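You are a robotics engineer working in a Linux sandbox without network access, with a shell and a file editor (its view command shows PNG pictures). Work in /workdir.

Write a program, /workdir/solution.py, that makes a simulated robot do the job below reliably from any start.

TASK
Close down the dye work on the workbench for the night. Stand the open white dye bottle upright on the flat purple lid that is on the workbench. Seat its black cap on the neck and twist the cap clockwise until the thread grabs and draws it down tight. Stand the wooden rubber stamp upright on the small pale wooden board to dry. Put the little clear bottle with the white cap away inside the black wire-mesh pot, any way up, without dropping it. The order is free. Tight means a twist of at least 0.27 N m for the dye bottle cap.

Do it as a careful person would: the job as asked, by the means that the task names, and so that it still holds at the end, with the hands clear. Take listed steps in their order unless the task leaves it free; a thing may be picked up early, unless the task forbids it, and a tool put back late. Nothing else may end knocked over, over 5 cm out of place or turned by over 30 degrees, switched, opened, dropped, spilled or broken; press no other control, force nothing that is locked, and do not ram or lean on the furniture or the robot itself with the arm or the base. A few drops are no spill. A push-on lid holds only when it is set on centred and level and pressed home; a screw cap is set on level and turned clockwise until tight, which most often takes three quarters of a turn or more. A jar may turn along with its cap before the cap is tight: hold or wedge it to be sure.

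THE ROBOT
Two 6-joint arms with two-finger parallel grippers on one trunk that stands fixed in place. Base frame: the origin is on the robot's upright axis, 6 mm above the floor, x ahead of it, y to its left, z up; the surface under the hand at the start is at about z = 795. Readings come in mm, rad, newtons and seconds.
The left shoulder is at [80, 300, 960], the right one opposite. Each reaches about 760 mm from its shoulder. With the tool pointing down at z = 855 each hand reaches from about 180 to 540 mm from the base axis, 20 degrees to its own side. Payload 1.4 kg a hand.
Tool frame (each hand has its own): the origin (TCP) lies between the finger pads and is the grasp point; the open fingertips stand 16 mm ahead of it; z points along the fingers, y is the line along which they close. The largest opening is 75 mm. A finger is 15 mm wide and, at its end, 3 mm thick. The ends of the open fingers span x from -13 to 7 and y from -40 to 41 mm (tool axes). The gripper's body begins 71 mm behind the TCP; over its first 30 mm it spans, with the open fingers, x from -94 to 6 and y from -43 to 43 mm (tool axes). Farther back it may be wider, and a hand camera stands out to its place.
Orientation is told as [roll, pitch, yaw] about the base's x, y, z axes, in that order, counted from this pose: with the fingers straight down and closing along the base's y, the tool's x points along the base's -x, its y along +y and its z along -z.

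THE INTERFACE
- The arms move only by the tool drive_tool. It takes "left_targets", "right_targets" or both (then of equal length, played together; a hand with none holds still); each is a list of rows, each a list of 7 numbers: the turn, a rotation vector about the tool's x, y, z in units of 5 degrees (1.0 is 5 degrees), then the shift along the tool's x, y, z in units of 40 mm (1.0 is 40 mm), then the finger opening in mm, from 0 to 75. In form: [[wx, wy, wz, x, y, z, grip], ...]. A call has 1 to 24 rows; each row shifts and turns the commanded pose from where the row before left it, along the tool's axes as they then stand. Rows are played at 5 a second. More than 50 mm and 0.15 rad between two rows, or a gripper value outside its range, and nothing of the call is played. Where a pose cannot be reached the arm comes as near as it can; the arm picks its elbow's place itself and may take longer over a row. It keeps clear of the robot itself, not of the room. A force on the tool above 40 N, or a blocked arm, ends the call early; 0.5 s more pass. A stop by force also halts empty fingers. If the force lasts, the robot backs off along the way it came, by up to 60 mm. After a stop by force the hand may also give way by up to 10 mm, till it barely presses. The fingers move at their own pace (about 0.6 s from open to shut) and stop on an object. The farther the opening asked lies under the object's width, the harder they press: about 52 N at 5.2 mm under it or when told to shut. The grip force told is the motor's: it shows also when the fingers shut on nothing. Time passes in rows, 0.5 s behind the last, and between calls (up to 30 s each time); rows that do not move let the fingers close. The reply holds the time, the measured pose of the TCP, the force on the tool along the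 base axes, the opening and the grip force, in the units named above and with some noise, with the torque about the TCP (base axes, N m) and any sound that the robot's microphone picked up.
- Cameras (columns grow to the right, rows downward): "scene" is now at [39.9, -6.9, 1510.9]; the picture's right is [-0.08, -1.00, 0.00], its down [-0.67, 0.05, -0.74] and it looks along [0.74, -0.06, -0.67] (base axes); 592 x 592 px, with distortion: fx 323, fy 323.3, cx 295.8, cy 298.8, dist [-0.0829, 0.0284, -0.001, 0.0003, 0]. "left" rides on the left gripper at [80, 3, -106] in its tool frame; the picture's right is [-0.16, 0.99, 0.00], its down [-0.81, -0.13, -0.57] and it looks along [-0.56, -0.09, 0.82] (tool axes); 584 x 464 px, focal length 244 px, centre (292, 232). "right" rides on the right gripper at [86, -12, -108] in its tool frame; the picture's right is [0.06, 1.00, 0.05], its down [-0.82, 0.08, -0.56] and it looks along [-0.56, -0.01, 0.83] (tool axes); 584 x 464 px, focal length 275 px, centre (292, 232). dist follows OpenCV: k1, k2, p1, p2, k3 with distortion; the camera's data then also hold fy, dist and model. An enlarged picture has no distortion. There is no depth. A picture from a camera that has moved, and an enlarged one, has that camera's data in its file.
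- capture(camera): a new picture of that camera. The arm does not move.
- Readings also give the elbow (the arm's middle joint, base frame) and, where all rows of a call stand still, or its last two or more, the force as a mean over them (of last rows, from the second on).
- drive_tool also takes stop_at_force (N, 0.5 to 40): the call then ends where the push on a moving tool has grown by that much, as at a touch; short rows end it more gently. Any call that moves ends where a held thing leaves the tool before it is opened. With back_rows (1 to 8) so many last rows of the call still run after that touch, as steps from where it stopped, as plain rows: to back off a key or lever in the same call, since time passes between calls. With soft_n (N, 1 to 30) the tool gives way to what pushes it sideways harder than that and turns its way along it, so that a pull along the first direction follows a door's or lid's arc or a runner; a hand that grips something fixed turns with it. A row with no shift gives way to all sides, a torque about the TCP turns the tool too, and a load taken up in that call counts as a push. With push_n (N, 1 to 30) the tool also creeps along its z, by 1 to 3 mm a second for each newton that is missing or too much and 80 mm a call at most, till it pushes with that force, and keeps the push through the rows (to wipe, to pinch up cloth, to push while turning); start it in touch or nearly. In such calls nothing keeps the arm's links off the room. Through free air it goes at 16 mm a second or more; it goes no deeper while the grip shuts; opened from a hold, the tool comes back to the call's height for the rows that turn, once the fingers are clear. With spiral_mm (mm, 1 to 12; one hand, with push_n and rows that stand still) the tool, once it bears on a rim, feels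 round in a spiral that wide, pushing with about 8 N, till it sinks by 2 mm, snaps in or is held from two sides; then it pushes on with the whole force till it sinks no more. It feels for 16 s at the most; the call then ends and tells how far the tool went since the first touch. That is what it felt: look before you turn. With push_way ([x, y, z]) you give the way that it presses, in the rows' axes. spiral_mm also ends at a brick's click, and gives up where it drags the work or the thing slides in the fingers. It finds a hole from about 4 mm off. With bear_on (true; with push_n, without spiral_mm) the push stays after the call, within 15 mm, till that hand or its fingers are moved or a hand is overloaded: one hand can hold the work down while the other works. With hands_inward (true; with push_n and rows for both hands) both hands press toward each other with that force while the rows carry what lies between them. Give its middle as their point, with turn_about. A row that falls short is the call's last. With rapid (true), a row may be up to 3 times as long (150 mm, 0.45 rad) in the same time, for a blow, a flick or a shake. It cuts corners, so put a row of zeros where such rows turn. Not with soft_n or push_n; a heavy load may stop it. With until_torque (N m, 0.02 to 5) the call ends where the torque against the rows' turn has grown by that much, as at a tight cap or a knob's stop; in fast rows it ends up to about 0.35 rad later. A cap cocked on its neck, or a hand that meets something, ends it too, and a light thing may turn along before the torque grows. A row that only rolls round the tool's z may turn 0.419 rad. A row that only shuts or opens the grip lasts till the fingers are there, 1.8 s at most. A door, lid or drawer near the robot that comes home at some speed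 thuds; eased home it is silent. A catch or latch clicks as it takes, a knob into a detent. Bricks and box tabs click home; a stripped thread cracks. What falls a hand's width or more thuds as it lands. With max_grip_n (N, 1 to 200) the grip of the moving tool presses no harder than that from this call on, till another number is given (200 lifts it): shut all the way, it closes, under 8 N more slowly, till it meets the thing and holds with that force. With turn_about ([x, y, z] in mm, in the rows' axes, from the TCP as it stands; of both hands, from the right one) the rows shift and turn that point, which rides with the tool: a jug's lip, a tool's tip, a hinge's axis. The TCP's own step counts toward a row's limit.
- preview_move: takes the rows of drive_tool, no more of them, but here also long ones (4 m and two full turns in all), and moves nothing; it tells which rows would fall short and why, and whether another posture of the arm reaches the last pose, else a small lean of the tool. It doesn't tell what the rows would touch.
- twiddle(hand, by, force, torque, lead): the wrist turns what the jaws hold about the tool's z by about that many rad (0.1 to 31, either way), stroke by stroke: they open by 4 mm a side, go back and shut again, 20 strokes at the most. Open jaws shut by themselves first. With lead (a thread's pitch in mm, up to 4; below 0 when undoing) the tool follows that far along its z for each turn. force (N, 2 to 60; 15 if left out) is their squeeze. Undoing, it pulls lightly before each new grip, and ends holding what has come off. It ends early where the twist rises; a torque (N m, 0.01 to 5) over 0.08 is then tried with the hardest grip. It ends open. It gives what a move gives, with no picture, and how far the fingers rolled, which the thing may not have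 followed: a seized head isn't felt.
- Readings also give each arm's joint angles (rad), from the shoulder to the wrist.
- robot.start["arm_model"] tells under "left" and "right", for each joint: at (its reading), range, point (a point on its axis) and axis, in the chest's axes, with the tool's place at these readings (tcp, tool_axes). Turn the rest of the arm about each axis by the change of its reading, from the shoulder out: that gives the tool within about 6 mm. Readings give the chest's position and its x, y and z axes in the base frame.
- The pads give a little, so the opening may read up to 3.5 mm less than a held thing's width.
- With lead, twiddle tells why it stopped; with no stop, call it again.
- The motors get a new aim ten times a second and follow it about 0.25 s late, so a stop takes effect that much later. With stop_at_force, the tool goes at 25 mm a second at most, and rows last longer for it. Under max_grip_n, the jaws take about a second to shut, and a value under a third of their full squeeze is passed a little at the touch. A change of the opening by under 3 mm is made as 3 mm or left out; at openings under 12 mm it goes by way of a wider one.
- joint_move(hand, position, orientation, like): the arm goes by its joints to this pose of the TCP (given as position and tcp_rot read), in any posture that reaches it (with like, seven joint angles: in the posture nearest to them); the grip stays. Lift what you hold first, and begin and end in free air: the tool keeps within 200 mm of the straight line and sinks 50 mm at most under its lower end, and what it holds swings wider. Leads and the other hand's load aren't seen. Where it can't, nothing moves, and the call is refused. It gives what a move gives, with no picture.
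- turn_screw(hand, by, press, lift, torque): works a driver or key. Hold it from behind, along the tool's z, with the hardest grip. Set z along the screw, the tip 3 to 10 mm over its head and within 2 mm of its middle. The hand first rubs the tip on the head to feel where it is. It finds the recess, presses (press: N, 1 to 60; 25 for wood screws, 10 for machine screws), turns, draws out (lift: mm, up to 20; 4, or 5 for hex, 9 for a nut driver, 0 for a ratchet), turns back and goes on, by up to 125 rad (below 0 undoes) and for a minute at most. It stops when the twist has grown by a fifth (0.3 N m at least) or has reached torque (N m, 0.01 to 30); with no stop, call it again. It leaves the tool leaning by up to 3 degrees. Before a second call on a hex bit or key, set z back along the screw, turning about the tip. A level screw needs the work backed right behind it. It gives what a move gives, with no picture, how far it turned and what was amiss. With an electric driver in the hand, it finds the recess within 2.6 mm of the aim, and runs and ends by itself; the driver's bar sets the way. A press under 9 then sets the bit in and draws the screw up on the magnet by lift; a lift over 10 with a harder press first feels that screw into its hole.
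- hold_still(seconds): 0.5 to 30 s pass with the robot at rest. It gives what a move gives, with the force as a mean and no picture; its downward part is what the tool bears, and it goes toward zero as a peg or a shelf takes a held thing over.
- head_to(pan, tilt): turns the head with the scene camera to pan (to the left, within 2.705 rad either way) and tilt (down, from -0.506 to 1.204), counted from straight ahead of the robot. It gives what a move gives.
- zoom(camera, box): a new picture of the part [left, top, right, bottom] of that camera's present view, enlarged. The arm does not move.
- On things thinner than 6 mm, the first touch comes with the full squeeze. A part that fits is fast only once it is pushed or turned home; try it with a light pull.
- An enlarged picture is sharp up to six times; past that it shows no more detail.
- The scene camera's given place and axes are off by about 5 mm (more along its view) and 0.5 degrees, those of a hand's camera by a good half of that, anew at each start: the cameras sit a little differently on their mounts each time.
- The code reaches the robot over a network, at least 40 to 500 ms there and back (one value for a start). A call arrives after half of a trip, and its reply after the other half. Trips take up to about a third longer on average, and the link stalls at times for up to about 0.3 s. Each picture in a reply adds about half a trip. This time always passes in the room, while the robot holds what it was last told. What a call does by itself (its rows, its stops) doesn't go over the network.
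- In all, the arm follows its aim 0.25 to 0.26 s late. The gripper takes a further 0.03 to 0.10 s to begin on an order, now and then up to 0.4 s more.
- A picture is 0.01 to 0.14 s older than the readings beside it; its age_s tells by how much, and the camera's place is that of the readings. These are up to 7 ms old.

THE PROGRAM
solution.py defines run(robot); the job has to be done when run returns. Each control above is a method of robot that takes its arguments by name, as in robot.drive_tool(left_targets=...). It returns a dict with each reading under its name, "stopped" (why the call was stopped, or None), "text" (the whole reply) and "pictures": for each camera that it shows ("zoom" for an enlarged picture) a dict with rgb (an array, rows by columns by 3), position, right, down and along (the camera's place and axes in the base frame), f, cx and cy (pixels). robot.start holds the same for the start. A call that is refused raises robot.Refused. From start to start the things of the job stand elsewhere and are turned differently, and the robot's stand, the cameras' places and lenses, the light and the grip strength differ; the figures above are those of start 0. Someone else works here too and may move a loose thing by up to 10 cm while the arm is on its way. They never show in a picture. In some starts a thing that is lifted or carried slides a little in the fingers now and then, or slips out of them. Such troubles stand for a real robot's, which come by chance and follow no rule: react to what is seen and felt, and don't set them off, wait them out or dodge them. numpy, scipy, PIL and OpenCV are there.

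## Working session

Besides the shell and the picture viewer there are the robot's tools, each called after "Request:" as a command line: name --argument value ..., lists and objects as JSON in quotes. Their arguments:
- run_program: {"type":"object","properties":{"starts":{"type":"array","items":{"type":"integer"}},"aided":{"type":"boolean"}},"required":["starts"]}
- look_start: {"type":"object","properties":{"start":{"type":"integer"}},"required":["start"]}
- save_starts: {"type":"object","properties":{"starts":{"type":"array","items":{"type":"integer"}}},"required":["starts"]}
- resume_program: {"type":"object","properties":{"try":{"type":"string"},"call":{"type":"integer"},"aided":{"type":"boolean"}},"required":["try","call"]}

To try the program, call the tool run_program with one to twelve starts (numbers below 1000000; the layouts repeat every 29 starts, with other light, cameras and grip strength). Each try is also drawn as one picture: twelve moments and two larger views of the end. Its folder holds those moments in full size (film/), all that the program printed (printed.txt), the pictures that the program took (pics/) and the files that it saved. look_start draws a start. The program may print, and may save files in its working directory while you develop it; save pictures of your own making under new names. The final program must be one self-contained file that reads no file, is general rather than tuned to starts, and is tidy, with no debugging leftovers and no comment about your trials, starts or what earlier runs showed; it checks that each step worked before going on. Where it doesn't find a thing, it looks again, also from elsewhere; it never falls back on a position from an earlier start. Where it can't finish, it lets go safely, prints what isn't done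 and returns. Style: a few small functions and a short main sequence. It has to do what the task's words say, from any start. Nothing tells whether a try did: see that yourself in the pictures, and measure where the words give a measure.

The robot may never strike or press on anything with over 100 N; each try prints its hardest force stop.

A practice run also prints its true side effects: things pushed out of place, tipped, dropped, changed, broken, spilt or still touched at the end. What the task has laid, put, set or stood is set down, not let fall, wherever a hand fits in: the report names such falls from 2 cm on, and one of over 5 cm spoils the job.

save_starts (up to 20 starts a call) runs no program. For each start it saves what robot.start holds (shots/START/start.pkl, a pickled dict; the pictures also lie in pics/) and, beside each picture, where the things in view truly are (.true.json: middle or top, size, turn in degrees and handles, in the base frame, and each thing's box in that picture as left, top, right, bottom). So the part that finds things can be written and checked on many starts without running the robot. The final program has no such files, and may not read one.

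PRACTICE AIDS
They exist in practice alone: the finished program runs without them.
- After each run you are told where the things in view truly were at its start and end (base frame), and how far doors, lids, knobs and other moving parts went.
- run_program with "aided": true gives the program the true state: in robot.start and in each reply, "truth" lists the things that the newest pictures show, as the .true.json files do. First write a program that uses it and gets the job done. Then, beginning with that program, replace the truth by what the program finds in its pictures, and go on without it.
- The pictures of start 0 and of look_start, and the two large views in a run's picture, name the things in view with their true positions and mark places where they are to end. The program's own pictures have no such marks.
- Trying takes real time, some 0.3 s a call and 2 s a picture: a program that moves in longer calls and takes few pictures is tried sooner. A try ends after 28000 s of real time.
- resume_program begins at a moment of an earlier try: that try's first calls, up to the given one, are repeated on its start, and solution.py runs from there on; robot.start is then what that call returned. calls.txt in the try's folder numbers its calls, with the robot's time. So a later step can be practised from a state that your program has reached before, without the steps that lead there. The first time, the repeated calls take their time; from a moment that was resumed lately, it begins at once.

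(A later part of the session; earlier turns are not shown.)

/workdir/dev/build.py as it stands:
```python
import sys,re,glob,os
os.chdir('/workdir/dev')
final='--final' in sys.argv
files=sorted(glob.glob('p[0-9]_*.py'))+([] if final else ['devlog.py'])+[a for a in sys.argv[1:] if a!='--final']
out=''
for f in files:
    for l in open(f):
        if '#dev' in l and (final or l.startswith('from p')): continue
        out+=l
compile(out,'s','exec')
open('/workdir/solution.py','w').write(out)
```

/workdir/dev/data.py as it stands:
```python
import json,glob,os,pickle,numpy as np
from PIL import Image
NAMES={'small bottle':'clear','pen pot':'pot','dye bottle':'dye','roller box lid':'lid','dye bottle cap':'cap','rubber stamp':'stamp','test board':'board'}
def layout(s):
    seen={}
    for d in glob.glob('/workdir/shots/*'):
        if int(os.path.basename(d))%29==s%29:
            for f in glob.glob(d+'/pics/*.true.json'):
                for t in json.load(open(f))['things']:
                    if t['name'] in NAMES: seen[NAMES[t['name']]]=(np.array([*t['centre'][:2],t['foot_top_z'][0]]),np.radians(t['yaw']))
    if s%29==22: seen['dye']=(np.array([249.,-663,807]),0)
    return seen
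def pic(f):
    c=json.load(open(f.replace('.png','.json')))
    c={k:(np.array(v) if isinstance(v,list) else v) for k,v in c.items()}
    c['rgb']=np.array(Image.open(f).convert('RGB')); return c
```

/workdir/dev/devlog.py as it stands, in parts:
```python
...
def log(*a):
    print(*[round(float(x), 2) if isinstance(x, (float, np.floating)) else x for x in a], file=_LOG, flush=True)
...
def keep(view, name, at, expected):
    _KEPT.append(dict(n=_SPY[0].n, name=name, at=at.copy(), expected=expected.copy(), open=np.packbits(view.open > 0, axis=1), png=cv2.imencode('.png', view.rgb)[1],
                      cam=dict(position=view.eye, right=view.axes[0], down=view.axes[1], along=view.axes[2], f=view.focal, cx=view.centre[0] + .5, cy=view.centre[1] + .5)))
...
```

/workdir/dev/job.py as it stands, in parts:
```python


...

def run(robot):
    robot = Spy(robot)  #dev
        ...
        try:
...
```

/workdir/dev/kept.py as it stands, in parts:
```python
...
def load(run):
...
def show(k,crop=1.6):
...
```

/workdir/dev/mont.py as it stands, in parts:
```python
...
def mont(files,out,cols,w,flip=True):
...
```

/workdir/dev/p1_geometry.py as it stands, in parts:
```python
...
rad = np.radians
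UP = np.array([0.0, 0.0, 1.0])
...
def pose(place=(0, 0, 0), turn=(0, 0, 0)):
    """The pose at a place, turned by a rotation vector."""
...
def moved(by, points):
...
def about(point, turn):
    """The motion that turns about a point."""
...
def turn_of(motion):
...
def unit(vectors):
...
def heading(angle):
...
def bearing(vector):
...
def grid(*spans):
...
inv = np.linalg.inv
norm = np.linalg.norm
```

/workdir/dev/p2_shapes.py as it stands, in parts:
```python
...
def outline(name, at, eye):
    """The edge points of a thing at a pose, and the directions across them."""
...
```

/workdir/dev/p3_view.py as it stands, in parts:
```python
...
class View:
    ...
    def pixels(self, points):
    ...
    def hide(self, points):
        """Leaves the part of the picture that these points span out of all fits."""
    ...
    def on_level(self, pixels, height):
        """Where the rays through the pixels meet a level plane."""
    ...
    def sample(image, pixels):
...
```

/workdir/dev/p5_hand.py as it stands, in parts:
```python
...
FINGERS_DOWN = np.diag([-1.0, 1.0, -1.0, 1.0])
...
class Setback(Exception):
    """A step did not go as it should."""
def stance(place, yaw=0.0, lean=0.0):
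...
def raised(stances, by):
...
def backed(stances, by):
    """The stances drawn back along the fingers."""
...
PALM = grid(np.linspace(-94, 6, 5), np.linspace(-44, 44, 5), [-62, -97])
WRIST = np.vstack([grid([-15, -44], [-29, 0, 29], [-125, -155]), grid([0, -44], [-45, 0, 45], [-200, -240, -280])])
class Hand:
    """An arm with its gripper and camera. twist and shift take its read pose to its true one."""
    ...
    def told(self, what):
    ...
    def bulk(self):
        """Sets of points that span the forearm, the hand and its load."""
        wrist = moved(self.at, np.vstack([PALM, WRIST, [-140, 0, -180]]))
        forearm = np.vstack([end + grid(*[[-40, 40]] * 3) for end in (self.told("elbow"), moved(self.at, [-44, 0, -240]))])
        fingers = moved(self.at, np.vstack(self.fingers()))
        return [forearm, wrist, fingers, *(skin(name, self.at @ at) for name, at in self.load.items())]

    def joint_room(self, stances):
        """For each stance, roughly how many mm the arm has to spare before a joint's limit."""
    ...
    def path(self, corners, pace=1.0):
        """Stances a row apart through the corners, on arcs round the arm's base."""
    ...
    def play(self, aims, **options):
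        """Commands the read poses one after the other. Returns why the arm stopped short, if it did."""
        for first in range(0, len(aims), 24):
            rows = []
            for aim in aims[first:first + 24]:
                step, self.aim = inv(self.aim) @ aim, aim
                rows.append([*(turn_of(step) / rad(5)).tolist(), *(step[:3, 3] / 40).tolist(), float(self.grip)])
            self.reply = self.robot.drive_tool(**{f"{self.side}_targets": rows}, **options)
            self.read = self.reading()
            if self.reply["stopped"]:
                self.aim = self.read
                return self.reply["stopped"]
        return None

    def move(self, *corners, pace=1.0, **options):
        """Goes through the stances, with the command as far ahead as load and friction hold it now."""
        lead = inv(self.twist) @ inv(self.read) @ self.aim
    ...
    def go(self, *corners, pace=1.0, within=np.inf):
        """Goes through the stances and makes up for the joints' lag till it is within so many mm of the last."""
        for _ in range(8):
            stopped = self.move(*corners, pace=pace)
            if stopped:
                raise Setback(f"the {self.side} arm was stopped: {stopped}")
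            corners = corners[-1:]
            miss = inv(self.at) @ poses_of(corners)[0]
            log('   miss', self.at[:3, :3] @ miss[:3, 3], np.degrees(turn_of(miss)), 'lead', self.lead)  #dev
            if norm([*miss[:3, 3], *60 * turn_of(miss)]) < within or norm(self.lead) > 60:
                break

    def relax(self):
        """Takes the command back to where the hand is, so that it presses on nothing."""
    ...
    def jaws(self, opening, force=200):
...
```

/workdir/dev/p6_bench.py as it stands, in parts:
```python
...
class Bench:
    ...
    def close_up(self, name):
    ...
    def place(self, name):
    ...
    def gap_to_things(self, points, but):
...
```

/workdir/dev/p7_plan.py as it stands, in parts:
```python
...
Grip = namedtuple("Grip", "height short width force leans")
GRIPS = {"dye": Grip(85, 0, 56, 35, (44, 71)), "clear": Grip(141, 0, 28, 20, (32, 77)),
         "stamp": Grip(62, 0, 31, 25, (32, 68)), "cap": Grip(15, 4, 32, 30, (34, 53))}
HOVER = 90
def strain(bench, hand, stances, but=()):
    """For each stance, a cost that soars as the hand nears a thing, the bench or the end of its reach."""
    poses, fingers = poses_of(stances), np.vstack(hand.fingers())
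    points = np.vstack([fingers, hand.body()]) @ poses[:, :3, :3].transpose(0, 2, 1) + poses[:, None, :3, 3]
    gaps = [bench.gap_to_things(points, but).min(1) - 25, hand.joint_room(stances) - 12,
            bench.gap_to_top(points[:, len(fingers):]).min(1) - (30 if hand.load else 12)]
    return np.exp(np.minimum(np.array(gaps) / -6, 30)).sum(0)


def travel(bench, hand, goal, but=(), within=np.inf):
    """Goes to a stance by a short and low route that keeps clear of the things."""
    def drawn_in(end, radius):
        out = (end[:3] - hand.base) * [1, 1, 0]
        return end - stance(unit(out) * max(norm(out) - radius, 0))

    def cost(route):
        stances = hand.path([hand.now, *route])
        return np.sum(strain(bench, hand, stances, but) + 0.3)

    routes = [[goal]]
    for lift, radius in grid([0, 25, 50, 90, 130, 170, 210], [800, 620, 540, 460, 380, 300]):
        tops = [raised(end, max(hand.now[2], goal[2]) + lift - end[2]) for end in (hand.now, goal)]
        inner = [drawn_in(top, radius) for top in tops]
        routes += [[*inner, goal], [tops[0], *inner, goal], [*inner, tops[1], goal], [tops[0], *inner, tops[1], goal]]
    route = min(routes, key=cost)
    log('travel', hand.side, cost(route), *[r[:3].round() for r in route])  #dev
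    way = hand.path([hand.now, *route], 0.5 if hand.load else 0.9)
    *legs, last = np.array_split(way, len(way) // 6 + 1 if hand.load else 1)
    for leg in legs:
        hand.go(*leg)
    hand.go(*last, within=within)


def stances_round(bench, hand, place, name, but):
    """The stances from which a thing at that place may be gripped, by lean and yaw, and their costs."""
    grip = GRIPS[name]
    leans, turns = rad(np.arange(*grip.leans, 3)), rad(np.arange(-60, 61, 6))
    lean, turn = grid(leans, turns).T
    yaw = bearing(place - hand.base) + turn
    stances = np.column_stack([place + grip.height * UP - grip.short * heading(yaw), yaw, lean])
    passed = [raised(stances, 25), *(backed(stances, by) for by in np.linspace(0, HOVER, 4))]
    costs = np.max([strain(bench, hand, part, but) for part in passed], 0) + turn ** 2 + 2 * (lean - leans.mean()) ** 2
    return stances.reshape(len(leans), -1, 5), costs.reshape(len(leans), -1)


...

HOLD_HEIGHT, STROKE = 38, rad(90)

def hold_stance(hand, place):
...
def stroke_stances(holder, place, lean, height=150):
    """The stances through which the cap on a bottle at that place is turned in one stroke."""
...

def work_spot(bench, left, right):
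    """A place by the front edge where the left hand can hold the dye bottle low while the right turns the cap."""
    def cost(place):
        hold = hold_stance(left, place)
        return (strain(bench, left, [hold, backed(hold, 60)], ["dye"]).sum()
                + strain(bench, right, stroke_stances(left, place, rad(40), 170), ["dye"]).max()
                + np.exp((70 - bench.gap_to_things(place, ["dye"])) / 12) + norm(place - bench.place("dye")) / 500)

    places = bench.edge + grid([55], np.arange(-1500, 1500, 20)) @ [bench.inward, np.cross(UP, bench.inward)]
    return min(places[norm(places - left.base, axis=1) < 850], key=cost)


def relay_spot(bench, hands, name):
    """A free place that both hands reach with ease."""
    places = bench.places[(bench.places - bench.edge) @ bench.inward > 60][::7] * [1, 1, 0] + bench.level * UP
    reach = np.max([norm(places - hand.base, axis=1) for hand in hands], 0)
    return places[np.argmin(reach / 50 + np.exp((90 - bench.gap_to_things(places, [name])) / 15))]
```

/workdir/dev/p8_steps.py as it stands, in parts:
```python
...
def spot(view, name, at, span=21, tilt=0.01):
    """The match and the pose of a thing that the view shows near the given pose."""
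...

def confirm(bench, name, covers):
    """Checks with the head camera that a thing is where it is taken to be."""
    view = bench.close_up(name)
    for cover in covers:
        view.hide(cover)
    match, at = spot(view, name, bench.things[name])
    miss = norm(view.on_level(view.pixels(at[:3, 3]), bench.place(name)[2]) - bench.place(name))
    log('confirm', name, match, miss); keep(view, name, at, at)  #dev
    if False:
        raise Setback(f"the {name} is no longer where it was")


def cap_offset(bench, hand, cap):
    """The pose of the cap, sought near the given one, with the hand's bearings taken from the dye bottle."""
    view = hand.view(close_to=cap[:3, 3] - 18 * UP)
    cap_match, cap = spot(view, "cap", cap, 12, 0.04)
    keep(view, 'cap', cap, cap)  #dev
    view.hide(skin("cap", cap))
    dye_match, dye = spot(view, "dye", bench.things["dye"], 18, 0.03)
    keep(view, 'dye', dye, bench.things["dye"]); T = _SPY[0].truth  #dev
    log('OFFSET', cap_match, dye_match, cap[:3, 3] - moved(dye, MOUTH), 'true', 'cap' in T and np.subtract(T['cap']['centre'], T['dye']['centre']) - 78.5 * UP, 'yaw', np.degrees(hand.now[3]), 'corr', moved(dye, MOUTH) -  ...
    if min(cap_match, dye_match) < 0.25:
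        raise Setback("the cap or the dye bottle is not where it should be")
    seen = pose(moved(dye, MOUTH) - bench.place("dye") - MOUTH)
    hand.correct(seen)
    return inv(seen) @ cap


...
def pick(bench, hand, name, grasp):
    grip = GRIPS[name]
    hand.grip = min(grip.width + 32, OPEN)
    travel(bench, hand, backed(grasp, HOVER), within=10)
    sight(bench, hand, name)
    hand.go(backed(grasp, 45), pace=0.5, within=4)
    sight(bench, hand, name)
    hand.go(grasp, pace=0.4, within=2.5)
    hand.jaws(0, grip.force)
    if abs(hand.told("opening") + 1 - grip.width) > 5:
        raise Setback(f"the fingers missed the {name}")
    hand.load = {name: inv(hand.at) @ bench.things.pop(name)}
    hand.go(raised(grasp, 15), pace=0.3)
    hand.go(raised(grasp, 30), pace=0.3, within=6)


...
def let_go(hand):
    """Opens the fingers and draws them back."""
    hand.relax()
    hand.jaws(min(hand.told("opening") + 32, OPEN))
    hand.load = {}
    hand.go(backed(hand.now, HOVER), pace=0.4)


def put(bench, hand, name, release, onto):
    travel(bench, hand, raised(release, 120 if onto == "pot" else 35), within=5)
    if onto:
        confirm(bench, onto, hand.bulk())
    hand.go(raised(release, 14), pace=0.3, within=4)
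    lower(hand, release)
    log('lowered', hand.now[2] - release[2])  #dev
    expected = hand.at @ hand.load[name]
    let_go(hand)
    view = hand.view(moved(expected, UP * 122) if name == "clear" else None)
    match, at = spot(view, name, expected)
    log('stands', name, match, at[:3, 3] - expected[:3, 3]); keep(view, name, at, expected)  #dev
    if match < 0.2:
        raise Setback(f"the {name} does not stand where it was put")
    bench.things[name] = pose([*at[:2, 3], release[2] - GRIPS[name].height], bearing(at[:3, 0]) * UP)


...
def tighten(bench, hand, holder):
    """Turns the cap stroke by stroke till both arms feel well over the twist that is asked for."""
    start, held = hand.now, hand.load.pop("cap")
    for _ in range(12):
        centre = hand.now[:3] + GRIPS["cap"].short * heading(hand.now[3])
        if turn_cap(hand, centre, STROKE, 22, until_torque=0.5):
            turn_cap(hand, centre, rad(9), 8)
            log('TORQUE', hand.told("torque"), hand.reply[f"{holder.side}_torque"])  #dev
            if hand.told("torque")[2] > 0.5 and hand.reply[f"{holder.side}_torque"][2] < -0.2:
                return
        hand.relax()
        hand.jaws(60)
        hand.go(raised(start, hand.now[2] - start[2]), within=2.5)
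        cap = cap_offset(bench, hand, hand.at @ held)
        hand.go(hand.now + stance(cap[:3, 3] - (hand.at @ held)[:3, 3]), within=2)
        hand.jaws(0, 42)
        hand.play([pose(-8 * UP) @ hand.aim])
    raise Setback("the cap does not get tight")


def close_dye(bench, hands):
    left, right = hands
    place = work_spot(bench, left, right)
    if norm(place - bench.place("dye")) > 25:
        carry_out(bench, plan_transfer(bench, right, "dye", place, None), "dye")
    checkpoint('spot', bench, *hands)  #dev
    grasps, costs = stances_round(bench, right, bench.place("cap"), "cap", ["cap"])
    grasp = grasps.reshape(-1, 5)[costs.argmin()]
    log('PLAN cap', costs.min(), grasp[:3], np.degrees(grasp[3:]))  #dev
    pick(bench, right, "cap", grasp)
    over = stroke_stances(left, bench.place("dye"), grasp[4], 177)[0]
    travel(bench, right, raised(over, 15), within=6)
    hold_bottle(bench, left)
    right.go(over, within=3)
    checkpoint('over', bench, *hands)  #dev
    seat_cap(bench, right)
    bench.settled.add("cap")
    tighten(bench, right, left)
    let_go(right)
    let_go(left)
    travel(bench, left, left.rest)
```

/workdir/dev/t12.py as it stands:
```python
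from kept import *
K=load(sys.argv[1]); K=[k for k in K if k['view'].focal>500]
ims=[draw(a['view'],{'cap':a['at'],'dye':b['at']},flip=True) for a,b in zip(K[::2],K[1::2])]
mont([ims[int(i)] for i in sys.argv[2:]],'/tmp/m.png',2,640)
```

```bash
cd /workdir && dev/lg 019_start1 "." 175 | awk '/PLAN cap/{p=1} p' | grep -v "^ miss" | sed -n '14,52p' | sed 's/ T \[[^]]*\]//'; cd dev; python3 t12.py 019_start1 0 1 4 8; cd ..;  python3 dev/mont.py /tmp/m2.png 3 480 $(ls runs/019_start1/pics/*.png | tail -2) $(ls runs/019_start1/pics/*zoom.png | sed -n 4p)
```

```text
 #134 t224.8 r n3 [692.4 -123.1 813.2] [6.4 -46.6 22.4] F [-0.1 -1.8 5.1] g 64.0 0.0 
 #135 t226.1 r n3 [692.5 -123.2 813. ] [6.5 -46.6 22.2] F [-1.2 -1.4 5.1] g 64.0 0.1 
 #136 t227.3 r n3 [692.4 -123.2 812.8] [6.5 -47. 22.3] F [2.6 -0.9 6.1] g 64.0 0.1 
 #137 t228.5 r n3 [692.5 -123.3 812.6] [6.4 -46.7 22.3] F [-3.8 -2.9 4.4] g 64.0 0.0 
 #138 t229.7 r n3 [692.3 -123.1 812.6] [6.5 -46.7 22.3] F [-4.6 -2.5 5. ] g 64.0 0.0 
 #139 t232.6 r n4 [691.3 -118.1 812.5] [6.6 -46.5 22.6] F [-6.8 -2.3 4. ] g 31.7 26.4 {'max_grip_n': 30} 
 #140 t234.0 r n4 [691.7 -119.6 813. ] [6.5 -46.5 22.6] F [5. 1.3 1.5] g 31.7 26.2 
 #141 t235.6 r n5 [678. -125.6 816.2] [6.5 -42.7 22.3] F [8.7 1.7 -1.6] g 31.7 26.4 
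 #142 t237.4 r n5 [685.5 -124.6 834.7] [6. -44.2 22.7] F [12.4 2.5 -2.1] g 31.7 26.1 
 #143 t238.9 r n4 [689.8 -123.6 837.1] [5.8 -45.8 22.9] F [-0.5 0.2 -1.4] g 31.7 26.4 
travel right 1228.93 [545. -63. 993.]
 #144 t241.4 r n8 [653.4 -107.3 880.2] [7.3 -46.7 39.6] F [4. 1.1 -0.8] g 31.7 26.2 
 #145 t243.6 r n8 [609.2 -95. 924.9] [6.5 -46.3 58.6] F [5.6 0.3 0.3] g 31.7 26.8 
 #146 t245.6 r n7 [575.7 -84.7 947.9] [6.5 -45.9 72.1] F [5.3 1.8 -0.6] g 31.7 25.9 ["right hand out of reach approached as far as the arm can: row 6 (row
 #147 t246.7 r n7 [573.9 -85. 948.3] [6. -45.8 73.2] F [4.1 1.5 -0.7] g 31.7 26.5 ["right hand out of reach approached as far as the arm can: row 2 (row 2: t
travel left 2.42 [472. -5. 909.]
 #148 t249.7 l n11 [475.2 -13.2 899.5] [1.4 -58.6 -38. ] F [-4.7 2.7 0.7] g 74.9 0.1 
 #149 capture left cap[584 -82 936] y57.0 t5
sight dye 0.76 [11.4 5.3 0.1] shift [-17.6 5.3 10.9]
travel left 1.56 [500. -26. 839.]
 #150 t252.3 l n7 [518.9 -33.7 826.7] [11.4 -85.3 -48.3] F [-1.7 1.4 3.1] g 74.9 0.1 
 #151 t253.6 l n3 [520.6 -33.8 832. ] [21.9 -87. -58.7] F [0. -0.6 1.3] g 74.9 0.0 
 #152 t254.8 l n3 [517.6 -30.6 828.4] [19.4 -86.6 -55.9] F [1.1 -0.3 1.9] g 74.9 0.1 
 #153 t256.6 l n6 [560.3 -62.3 830.7] [20.2 -86.7 -56.7] F [-2.4 2. 2.9] g 74.9 0.1 
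 #154 t257.8 l n3 [562.6 -63.9 827.5] [17.1 -86. -53.6] F [-3.1 1.5 2.5] g 74.9 0.1 
 #155 t258.7 l n1 [562.6 -63.7 828.6] [17.7 -86.3 -54.3] F [0.7 -1.9 -0.8] g 74.9 0.1 
 #156 t260.3 l n4 [561.8 -64.6 828.5] [17.5 -86.3 -54.2] F [2.1 -0.8 -0.4] g 53.3 52.9 {'max_grip_n': 200} 
 #157 t261.4 r n5 [572.4 -84.1 950.6] [5.7 -46.2 74.3] F [-5.8 -0.6 -0.6] g 31.7 26.3 ["right hand out of reach approached as far as the arm can: row 2 (r
CHECKPOINT over 157
 #158 zoom right dye[552 -67 874] y-128.0 t0 cap[583 -82 939] y58.0 t4
OFFSET 0.85 0.46 [31.1 -15.8 -14.7] true [31. -15. -13.5] yaw 80.31 corr [-0.3 7.3 10.8]
 #159 t263.2 r n4 [564.4 -64.5 967.6] [3.7 -45.6 74.9] F [10.5 0.7 0.9] g 31.7 26.8 
 #160 zoom right dye[550 -64 876] y-128.0 t6 cap[571 -57 957] y57.0 t5
OFFSET 0.86 0.53 [28.2 1.5 2.3] true [21. 7. 2.5] yaw 80.18 corr [-7.1 8.7 -0.5]
 #161 t265.0 r n3 [530.9 -39.8 974.5] [9. -46.9 72.5] F [12.6 2.7 2.8] g 31.7 25.7 
 #162 zoom right cap[533 -29 966] y59.0 t3
OFFSET 0.85 0.53 [-11.5 28.7 14.3] true [-17. 35. 11.5] yaw 80.98 corr [7.9 -7.7 -5.3]
 #163 t266.7 r n3 [524.8 -68.5 965.2] [6.7 -45.7 73.4] F [7.3 1.1 1.4] g 31.7 25.6 
 #164 zoom right cap[526 -57 957] y58.0 t4
```

View /tmp/m2.png

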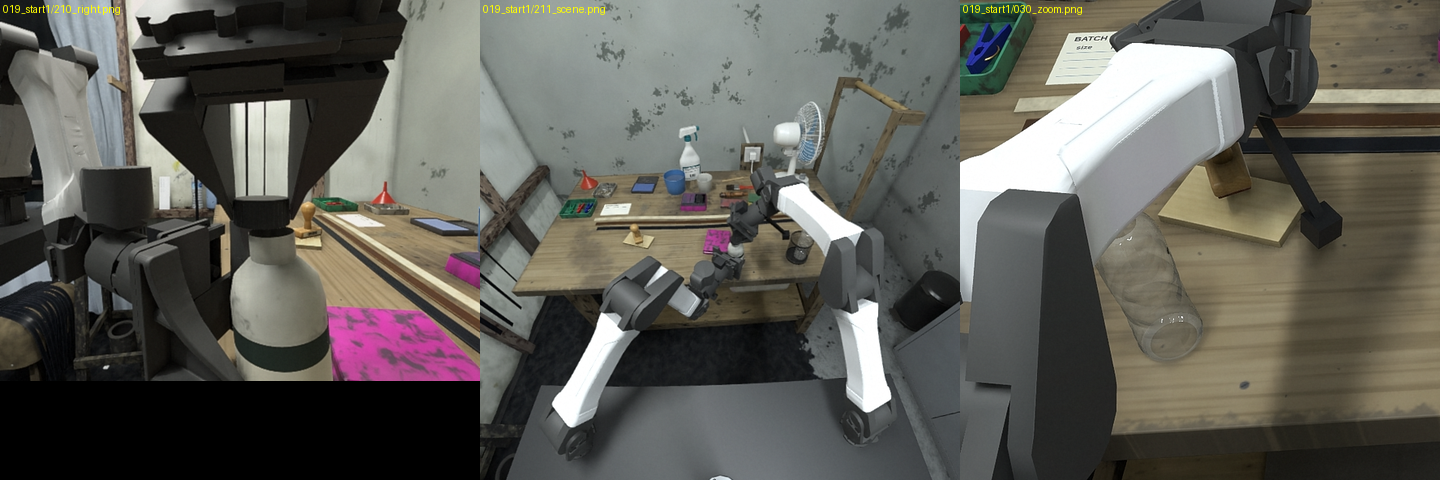

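```bash
cd /workdir && dev/lg 019_start1 "out of reach" 700 | sed 's/F \[.*g [0-9. ]*//' | head -5
```

```text
 #146 t245.6 r n7 [575.7 -84.7 947.9] [6.5 -45.9 72.1] ["right hand out of reach approached as far as the arm can: row 6 (row 6: the arm can't take that pose from this posture; short by 4.0 mm and 0.035 rad)"]
 #147 t246.7 r n7 [573.9 -85. 948.3] [6. -45.8 73.2] ["right hand out of reach approached as far as the arm can: row 2 (row 2: the arm can't take that pose from this posture; short by 12.0 mm and 0.07 rad)"]
 #157 t261.4 r n5 [572.4 -84.1 950.6] [5.7 -46.2 74.3] ["right hand out of reach approached as far as the arm can: row 2 (row 2: the arm can't take that pose from this posture; short by 12.0 mm and 0.087 rad)"]
```

```bash
cd /workdir/dev && cat > t15.py <<'EOF'
from dbg import *
from p5_hand import *
class Rb: start=pickle.load(open('/workdir/shots/1/start.pkl','rb'))
h=Hand(Rb,'right'); m=Rb.start['arm_model']['right']; print(np.round(m['range'],2).tolist())
ch=np.array(Rb.start['chest position']); rg=np.array(m['range'])
def fk(q):
    M=np.eye(4)
    for j in range(7): M=M@about(np.array(m['point'][j])+ch,np.array(m['axis'][j])*(q[j]-m['at'][j]))
    return M@h.read0
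h.read0=h.read
from scipy.optimize import least_squares
for p,e in (([575.7,-84.7,947.9],[6.5,-45.9,72.1]),([564.4,-64.5,967.6],[3.7,-45.6,74.9]),([530.9,-39.8,974.5],[9,-46.9,72.5]),([692.4,-123.1,813.2],[6.4,-46.6,22.4])):
    T=pose(p,Rotation.from_euler('xyz',rad(e)).as_rotvec())@FINGERS_DOWN; h.read=T
    f=lambda x:(lambda E:np.r_[E[:3,3],200*turn_of(E)])(inv(T)@fk(np.insert(x,2,0)))
    o=least_squares(f,np.delete(m['at'],2)); h.twist=pose(turn=rad([1.6,-2.5,-4.5])); print(o.x,norm(o.fun),h.joint_room(h.now))
EOF
python3 t15.py
```

```text
[[-2.58, 3.02], [-1.54, 2.06], [0.0, 0.0], [0.03, 3.05], [-1.54, 1.54], [0.03, 3.11], [-2.06, 2.06]]
[ 0.24  1.12  0.33  1.3   0.84 -0.91] 2.1513282678364036e-13 [0.71]
[ 0.29  1.02  0.45  1.24  0.88 -0.88] 2.9202282940817434e-13 [-2.83]
[ 0.34  0.86  0.74  1.12  0.84 -0.82] 2.059780786631146e-13 [20.56]
[ 0.22  1.23  0.74  0.38  1.34 -0.12] 2.3255364510265068e-11 [15.68]
```

```bash
cd /workdir/dev && python3 - <<'EOF'
from kept import *
K=load('019_start1')
ims=[k['view'].rgb for k in K if k['name']=='pot']+[show(k,1.0) for k in K if k['name']=='clear'][-3:]
mont(ims,'/tmp/m.png',4,400)
EOF
```

```text
(no output)
```

View /tmp/m.png

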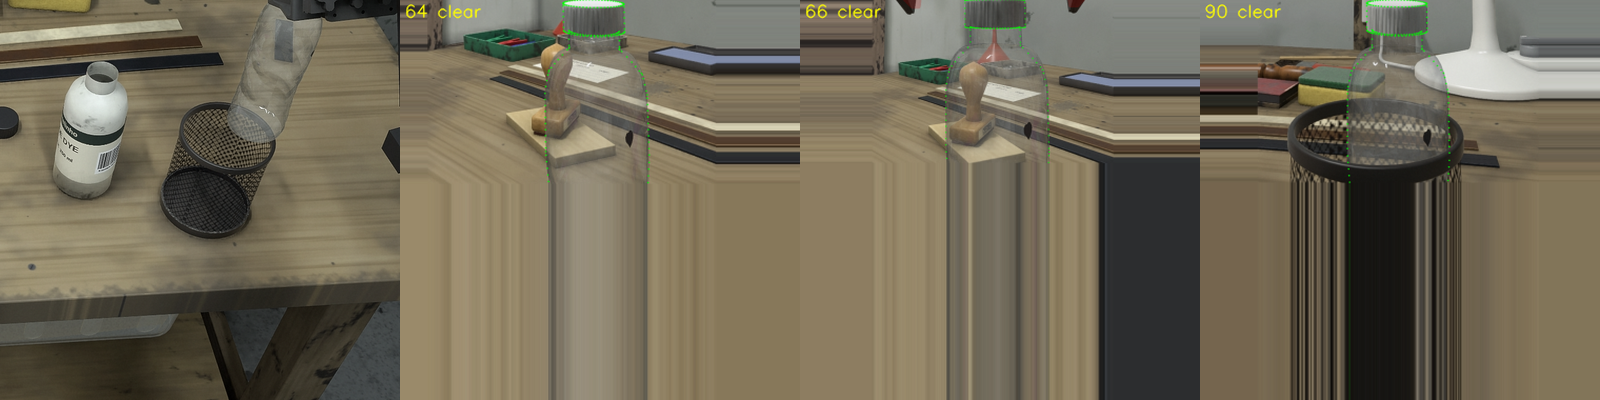

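```bash
cd /workdir/dev && python3 - <<'EOF'
s=open('p5_hand.py').read()
s=s.replace('''        for first in range(0, len(aims), 24):
            rows = []
''','''        for first in range(0, len(aims), 24):
            rows, lead = [], inv(self.read) @ self.aim
''').replace('''                return self.reply["stopped"]
''','''                return self.reply["stopped"]
            if "out of reach" in self.reply["text"]:
                self.aim = self.read @ lead
                return "out of reach" if norm((aims[-1] - self.aim)[:3, 3]) > 15 else None
''').replace("or norm(self.lead) > 60:","or norm(self.lead) > (60 if self.load else 16):")
s=s.replace('''        wrist = moved(self.at, np.vstack([PALM, WRIST, [-140, 0, -180]]))
        forearm = np.vstack([end + grid(*[[-40, 40]] * 3) for end in (self.told("elbow"), moved(self.at, [-44, 0, -240]))])
''','''        wrist = moved(self.at, np.vstack([PALM, WRIST[WRIST[:, 2] > -210]]))
        forearm = np.vstack([end + grid(*[[-30, 30]] * 3) for end in (self.told("elbow"), moved(self.at, [-44, 0, -170]))])
''')
open('p5_hand.py','w').write(s)

s=open('p7_plan.py').read()
s=s.replace("hand.joint_room(stances) - 12,","2 * (hand.joint_room(stances) - 12),")
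a=s.index('def travel('); b=s.index('def stances_round')
s=s[:a]+'''def plan_route(bench, hand, goal, but):
    """The corners of a short and low route that keeps clear of the things."""
    def drawn_in(end, radius):
        out = (end[:3] - hand.base) * [1, 1, 0]
        return end - stance(unit(out) * max(norm(out) - radius, 0))

    def rated(route):
        return np.sum(strain(bench, hand, hand.path([start, *route], 0.7), but) + 0.2), route

    start, routes = hand.now, [[goal]]
    for lift, radius in grid([0, 40, 80, 130, 180], [800, 600, 500, 400, 300]):
        tops = [raised(end, max(start[2], goal[2]) + lift - end[2]) for end in (start, goal)]
        inner = [drawn_in(top, radius) for top in tops]
        routes += [[*inner, goal], [tops[0], *inner, goal], [*inner, tops[1], goal]]
    cost, route = min(map(rated, routes), key=lambda each: each[0])
    chance = np.random.default_rng(0)
    for _ in range(300 if cost > 12 else 0):
        corners = np.array(route if len(route) > 1 else np.linspace(start, goal, 5)[1:])
        corners[chance.integers(len(corners) - 1)] += chance.normal(0, [70, 70, 50, 0.3, 0]) * chance.random()
        cost, route = min((cost, route), rated(corners), key=lambda each: each[0])
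    log('travel', hand.side, cost, *[r[:3].round() for r in route])  #dev
    return route


def travel(bench, hand, goal, but=(), within=np.inf):
    """Goes to a stance; with a load slowly and in short legs, as the arm sags more the farther it reaches."""
    way = hand.path([hand.now, *plan_route(bench, hand, goal, but)], 0.5 if hand.load else 0.9)
    *legs, last = np.array_split(way, len(way) // 6 + 1 if hand.load else 1)
    for leg in legs:
        hand.go(*leg)
    hand.go(*last, within=within)


'''+s[b:]
s=s.replace("HOLD_HEIGHT, STROKE = 38, rad(90)","HOLD_HEIGHT, STROKE = 38, rad(66)")
a=s.index('def work_spot('); b=s.index('def relay_spot')
s=s[:a]+'''def cap_grasp(bench, hand):
    grasps, costs = stances_round(bench, hand, bench.place("cap"), "cap", ["cap"])
    return grasps.reshape(-1, 5)[costs.argmin()]


def work_spot(bench, left, right):
    """A place by the front edge where the left hand can hold the dye bottle low while the right turns the cap."""
    def cost(place):
        hold = hold_stance(left, place)
        strokes = np.vstack([stroke_stances(left, place, rad(lean), 185) for lean in (38, 50)])
        gap = min(bench.gap_to_things(place, ["dye"]), abs(np.cross(to_cap, place - right.base)[2]) - 35)
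        return (strain(bench, left, [hold, backed(hold, 60)], ["dye"]).sum() + strain(bench, right, strokes, ["dye"]).max()
                + np.exp((70 - gap) / 20) + norm(place - bench.place("dye")) / 500)

    to_cap = heading(bearing(bench.place("cap" if "cap" in bench.things else "dye") - right.base))
    places = bench.edge + grid([55], np.arange(-1500, 1500, 20)) @ [bench.inward, np.cross(UP, bench.inward)]
    log('spots', *[f'{p[1]:.0f}:{cost(p):.1f}' for p in places[norm(places - left.base, axis=1) < 850] if cost(p) < 30])  #dev
    return min(places[norm(places - left.base, axis=1) < 850], key=cost)


'''+s[b:]
s=s.replace('"cap": Grip(15, 4, 32, 30, (34, 53))','"cap": Grip(17, 4, 32, 30, (38, 54))')
open('p7_plan.py','w').write(s)

s=open('p8_steps.py').read()
a=s.index('def confirm('); b=s.index('def cap_offset')
s=s[:a]+'''def displacement(view, name, expected):
    """How far beside its expected pose the head camera sees a thing; None where it is hidden."""
    shown = view.sample(view.open, view.pixels(outline(name, expected, view.eye)[0])[None]).mean()
    match, at = spot(view, name, expected, tilt=0.05)
    log('displ', name, shown, match, view.on_level(view.pixels(at[:3, 3]), expected[2, 3]) - expected[:3, 3]); keep(view, name, at, expected)  #dev
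    if shown < 0.35:
        return None
    if match < 0.25:
        raise Setback(f"the {name} is not where it should be")
    return view.on_level(view.pixels(at[:3, 3]), expected[2, 3]) - expected[:3, 3]


def aim_at(bench, hand, name, onto):
    """The shift that centres the held thing over its goal, as the head camera sees the two."""
    view = bench.close_up(onto)
    *arm, load = hand.bulk()
    for part in arm:
        view.hide(part)
    held = displacement(view, name, hand.at @ hand.load[name]) if onto == "pot" else None
    view.hide(load)
    goal = displacement(view, onto, bench.things[onto])
    if goal is not None and norm(goal) > 8:
        raise Setback(f"the {onto} is no longer where it was")
    return np.zeros(3) if held is None else -held


'''+s[b:]
s=s.replace('''    travel(bench, hand, raised(release, 120 if onto == "pot" else 35), within=5)
    if onto:
        confirm(bench, onto, hand.bulk())
''','''    above = 120 if onto == "pot" else 35
    travel(bench, hand, raised(release, above), within=5)
    if onto:
        release = release + stance(aim_at(bench, hand, name, onto))
        hand.go(raised(release, above - 10), within=4)
''')
s=s.replace('''    grasps, costs = stances_round(bench, right, bench.place("cap"), "cap", ["cap"])
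    grasp = grasps.reshape(-1, 5)[costs.argmin()]
    log('PLAN cap', costs.min(), grasp''','''    grasp = cap_grasp(bench, right)
    log('PLAN cap', grasp''').replace("STROKE, 22,","STROKE, 16,").replace('''    hand.jaws(0, grip.force)
''','''    hand.relax()
    hand.jaws(0, grip.force)
''').replace("travel(bench, right, raised(over, 15), within=6)","travel(bench, right, raised(over, 10), within=6)")
open('p8_steps.py','w').write(s)
EOF
python3 build.py job.py
```

```text
(no output)
```

Request:
run_program --starts '[1,2,13,15]' --aided true

```text
start 1: the program ran to its end; ended at 142 s after 86 calls; force stops 0; side effects: small bottle is still touched; picture: runs/020_start1/film.png
truly, at the start (base frame, mm): small bottle middle [552.0, 332.0, 878.0], turned 88.0 degrees; pen pot middle [591.0, -300.0, 852.0], turned 0.0 degrees; dye bottle middle [627.0, -190.0, 874.0], turned -171.0 degrees; roller box lid middle [665.0, -1.0, 813.0], turned 172.0 degrees; rubber stamp middle [561.0, 234.0, 842.0], turned -2.0 degrees; test board middle [685.0, 313.0, 808.0], turned -17.0 degrees; bottle cap middle [552.0, 332.0, 949.0], turned 88.0 degrees; dye bottle cap middle [697.0, -119.0, 811.0], turned 9.0 degrees
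truly, at the end (base frame, mm): small bottle middle [538.0, 138.0, 878.0], turned 67.0 degrees; pen pot middle [591.0, -300.0, 852.0], turned 0.0 degrees; dye bottle middle [627.0, -190.0, 874.0], turned -171.0 degrees; roller box lid middle [665.0, -1.0, 813.0], turned 172.0 degrees; rubber stamp middle [691.0, 312.0, 851.0], turned 25.0 degrees; test board middle [685.0, 313.0, 808.0], turned -17.0 degrees; bottle cap middle [538.0, 138.0, 949.0], turned 67.0 degrees; 19 mm leather strap middle [767.0, 70.0, 804.0], its own corners [[757.0, -61.0, 804.0], [802.0, -369.0, 804.0], [770.0, 510.0, 804.0], [748.0, 186.0, 804.0]], 100% lying open; 19 mm leather strap middle [797.0, 86.0, 804.0], its own corners [[787.0, -70.0, 804.0], [831.0, -353.0, 804.0], [799.0, 526.0, 804.0], [780.0, 525.0, 804.0]], 100% lying open; 19 mm leather strap middle [827.0, 102.0, 804.0], its own corners [[817.0, -80.0, 804.0], [860.0, -337.0, 804.0], [827.0, 543.0, 804.0], [808.0, 541.0, 804.0]], 100% lying open; dye bottle cap middle [697.0, -119.0, 811.0], turned 9.0 degrees; roller box middle [912.0, 104.0, 819.0], turned -92.0 degrees; dye roller middle [913.0, 81.0, 824.0], turned to -0.0 degrees (shut 0.0, open 360.0); roller box flap middle [921.0, 128.0, 834.0], turned to -0.0 degrees (shut 0.0, open 115.0); sanding block middle [898.0, -76.0, 812.0], turned 86.0 degrees
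truly, parts that move: roller box flap turns from 0 (shut) to 115 (open) degrees: -0 at the start, -0 to -0 on the way, -0 at the end; dye roller turns from 0 (shut) to 360 (open) degrees: -0 at the start, -0 to -0 on the way, -0 at the end; peg jaw turns from 0 (shut) to 27 (open) degrees: -0 at the start, -0 to -0 on the way, -0 at the end
the fingers missed the clear

start 2: the program ran to its end; ended at 248 s after 126 calls; force stops 0; side effects: none; picture: runs/020_start2/film.png
truly, at the start (base frame, mm): small bottle middle [673.0, 337.0, 877.0], turned 84.0 degrees; pen pot middle [530.0, -359.0, 851.0], turned 57.0 degrees; dye bottle middle [592.0, -220.0, 873.0], turned -129.0 degrees; roller box lid middle [671.0, -52.0, 812.0], turned 2.0 degrees; rubber stamp middle [594.0, 217.0, 841.0], turned 47.0 degrees; test board middle [648.0, 97.0, 807.0], turned 49.0 degrees; bottle cap middle [673.0, 337.0, 948.0], turned 84.0 degrees; dye bottle cap middle [659.0, -170.0, 810.0], turned -26.0 degrees
truly, at the end (base frame, mm): small bottle middle [535.0, -359.0, 881.0], turned 12.0 degrees; pen pot middle [530.0, -359.0, 851.0], turned 57.0 degrees; dye bottle middle [592.0, -220.0, 873.0], turned -129.0 degrees; roller box lid middle [671.0, -52.0, 812.0], turned 2.0 degrees; rubber stamp middle [650.0, 104.0, 850.0], turned -22.0 degrees; test board middle [648.0, 97.0, 807.0], turned 49.0 degrees; bottle cap middle [535.0, -359.0, 952.0], turned 12.0 degrees; dye bottle cap middle [659.0, -170.0, 810.0], turned -26.0 degrees; 19 mm leather strap middle [770.0, 19.0, 803.0], its own corners [[747.0, -110.0, 803.0], [764.0, -421.0, 803.0], [813.0, 457.0, 803.0], [761.0, 137.0, 803.0]], 100% lying open; 19 mm leather strap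 middle [801.0, 32.0, 803.0], its own corners [[777.0, -122.0, 803.0], [795.0, -408.0, 803.0], [844.0, 471.0, 803.0], [825.0, 472.0, 803.0]], 100% lying open; sanding block middle [886.0, -138.0, 811.0], turned 81.0 degrees; 19 mm leather strap middle [832.0, 46.0, 803.0], its own corners [[806.0, -135.0, 803.0], [825.0, -394.0, 803.0], [873.0, 484.0, 803.0], [854.0, 485.0, 803.0]], 100% lying open; leather offcut middle [776.0, -502.0, 803.0], its own corners [[804.0, -525.0, 803.0], [812.0, -507.0, 803.0], [747.0, -480.0, 803.0], [740.0, -497.0, 803.0]], 100% lying open; sponge middle [911.0, -293.0, 819.0]
truly, parts that move: roller box flap turns from 0 (shut) to 115 (open) degrees: -0 at the start, -0 to -0 on the way, -0 at the end; dye roller turns from 0 (shut) to 360 (open) degrees: -0 at the start, -0 to -0 on the way, -0 at the end; peg jaw turns from 0 (shut) to 27 (open) degrees: -0 at the start, -0 to -0 on the way, -0 at the end; peg jaw turns from 0 (shut) to 27 (open) degrees: -0 at the start, -0 to -0 on the way, -0 at the end; peg jaw turns from 0 (shut) to 27 (open) degrees: -0 at the start, -0 to -0 on the way, -0 at the end; peg jaw turns from 0 (shut) to 27 (open) degrees: -0 at the start, -0 to -0 on the way, -0 at the end
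the dye is no longer where it was

start 13: the program ran to its end; ended at 449 s after 286 calls; force stops 0; side effects: none; picture: runs/020_start13/film.png
truly, at the start (base frame, mm): small bottle middle [690.0, -204.0, 875.0], turned -134.0 degrees; pen pot middle [244.0, -738.0, 850.0], turned -175.0 degrees; roller box lid middle [511.0, -364.0, 811.0], turned -35.0 degrees; rubber stamp middle [599.0, -167.0, 840.0], turned 144.0 degrees; test board middle [664.0, -318.0, 805.0], turned 29.0 degrees; bottle cap middle [690.0, -204.0, 946.0], turned -134.0 degrees; 19 mm leather strap middle [616.0, -509.0, 802.0], its own corners [[518.0, -595.0, 802.0], [336.0, -848.0, 802.0], [925.0, -195.0, 802.0], [684.0, -412.0, 802.0]], 100% lying open; 19 mm leather strap middle [649.0, -518.0, 802.0], its own corners [[533.0, -623.0, 802.0], [368.0, -856.0, 802.0], [957.0, -203.0, 802.0], [943.0, -191.0, 802.0]], 100% lying open; 19 mm leather strap middle [682.0, -527.0, 802.0], its own corners [[548.0, -651.0, 802.0], [400.0, -865.0, 802.0], [989.0, -211.0, 802.0], [974.0, -199.0, 802.0]], 100% lying open; roller box middle [645.0, 609.0, 817.0], turned -43.0 degrees
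truly, at the end (base frame, mm): small bottle middle [241.0, -737.0, 879.0], turned 149.0 degrees; pen pot middle [244.0, -738.0, 850.0], turned -175.0 degrees; dye bottle middle [514.0, -360.0, 892.0], turned 120.0 degrees; roller box lid middle [511.0, -364.0, 811.0], turned -35.0 degrees; rubber stamp middle [666.0, -317.0, 849.0], turned 115.0 degrees; test board middle [664.0, -318.0, 805.0], turned 29.0 degrees; dye bottle cap middle [514.0, -360.0, 958.0], turned 104.0 degrees
truly, parts that move: peg jaw turns from 0 (shut) to 27 (open) degrees: -0 at the start, -0 to -0 on the way, -0 at the end; roller box flap turns from 0 (shut) to 115 (open) degrees: -0 at the start, -0 to -0 on the way, -0 at the end; dye roller turns from 0 (shut) to 360 (open) degrees: -0 at the start, -0 to -0 on the way, -0 at the end; peg jaw turns from 0 (shut) to 27 (open) degrees: -0 at the start, -0 to -0 on the way, -0 at the end; peg jaw turns from 0 (shut) to 27 (open) degrees: -0 at the start, -0 to -0 on the way, -0 at the end; desk fan vanes turns from 0 (shut) to 180 (open) degrees: 0 at the start, 0 to 0 on the way, 0 at the end; desk fan speed dial turns from 0 (shut) to 120 (open) degrees: 0 at the start, 0 to 0 on the way, 0 at the end

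start 15: the program ran to its end; ended at 347 s after 194 calls; force stops 0; side effects: dye bottle is still touched; dye bottle/cap is still touched; picture: runs/020_start15/film.png
truly, at the start (base frame, mm): small bottle middle [651.0, 419.0, 878.0], turned -64.0 degrees; pen pot middle [716.0, -208.0, 852.0], turned 11.0 degrees; dye bottle middle [612.0, -171.0, 874.0], turned 39.0 degrees; roller box lid middle [586.0, 111.0, 813.0], turned -122.0 degrees; rubber stamp middle [676.0, 323.0, 842.0], turned -173.0 degrees; test board middle [700.0, 229.0, 808.0], turned 3.0 degrees; bottle cap middle [651.0, 419.0, 949.0], turned -64.0 degrees; dye bottle cap middle [692.0, -36.0, 811.0], turned 16.0 degrees
truly, at the end (base frame, mm): small bottle middle [717.0, -198.0, 882.0], turned -122.0 degrees; pen pot middle [716.0, -208.0, 852.0], turned 11.0 degrees; dye bottle middle [562.0, -195.0, 874.0], turned 43.0 degrees; roller box lid middle [586.0, 111.0, 813.0], turned -122.0 degrees; rubber stamp middle [705.0, 226.0, 851.0], turned 108.0 degrees; test board middle [700.0, 229.0, 808.0], turned 3.0 degrees; dye bottle cap middle [562.0, -195.0, 952.0], turned 59.0 degrees; bottle cap middle [717.0, -198.0, 953.0], turned -122.0 degrees; sponge middle [915.0, -172.0, 819.0]; 19 mm leather strap middle [772.0, 113.0, 804.0], its own corners [[764.0, -18.0, 804.0], [815.0, -325.0, 804.0], [767.0, 553.0, 804.0], [751.0, 229.0, 804.0]], 100% lying open; sanding block middle [905.0, 2.0, 812.0], turned 100.0 degrees; 19 mm leather strap middle [802.0, 129.0, 804.0], its own corners [[795.0, -27.0, 804.0], [844.0, -309.0, 804.0], [796.0, 570.0, 804.0], [777.0, 569.0, 804.0]], 100% lying open; 19 mm leather strap middle [832.0, 146.0, 804.0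], its own corners [[825.0, -36.0, 804.0], [873.0, -292.0, 804.0], [823.0, 587.0, 804.0], [804.0, 585.0, 804.0]], 100% lying open; wooden edge slicker middle [974.0, -36.0, 816.0], turned 95.0 degrees
truly, parts that move: roller box flap turns from 0 (shut) to 115 (open) degrees: -0 at the start, -0 to -0 on the way, -0 at the end; dye roller turns from 0 (shut) to 360 (open) degrees: -0 at the start, -0 to -0 on the way, -0 at the end; peg jaw turns from 0 (shut) to 27 (open) degrees: -0 at the start, -0 to -0 on the way, -0 at the end; peg jaw turns from 0 (shut) to 27 (open) degrees: -0 at the start, -0 to -0 on the way, -0 at the end; peg jaw turns from 0 (shut) to 27 (open) degrees: -0 at the start, -0 to -0 on the way, -0 at the end; desk fan vanes turns from 0 (shut) to 180 (open) degrees: 0 at the start, 0 to 0 on the way, 0 at the end
the cap or the dye bottle is not where it should be
```

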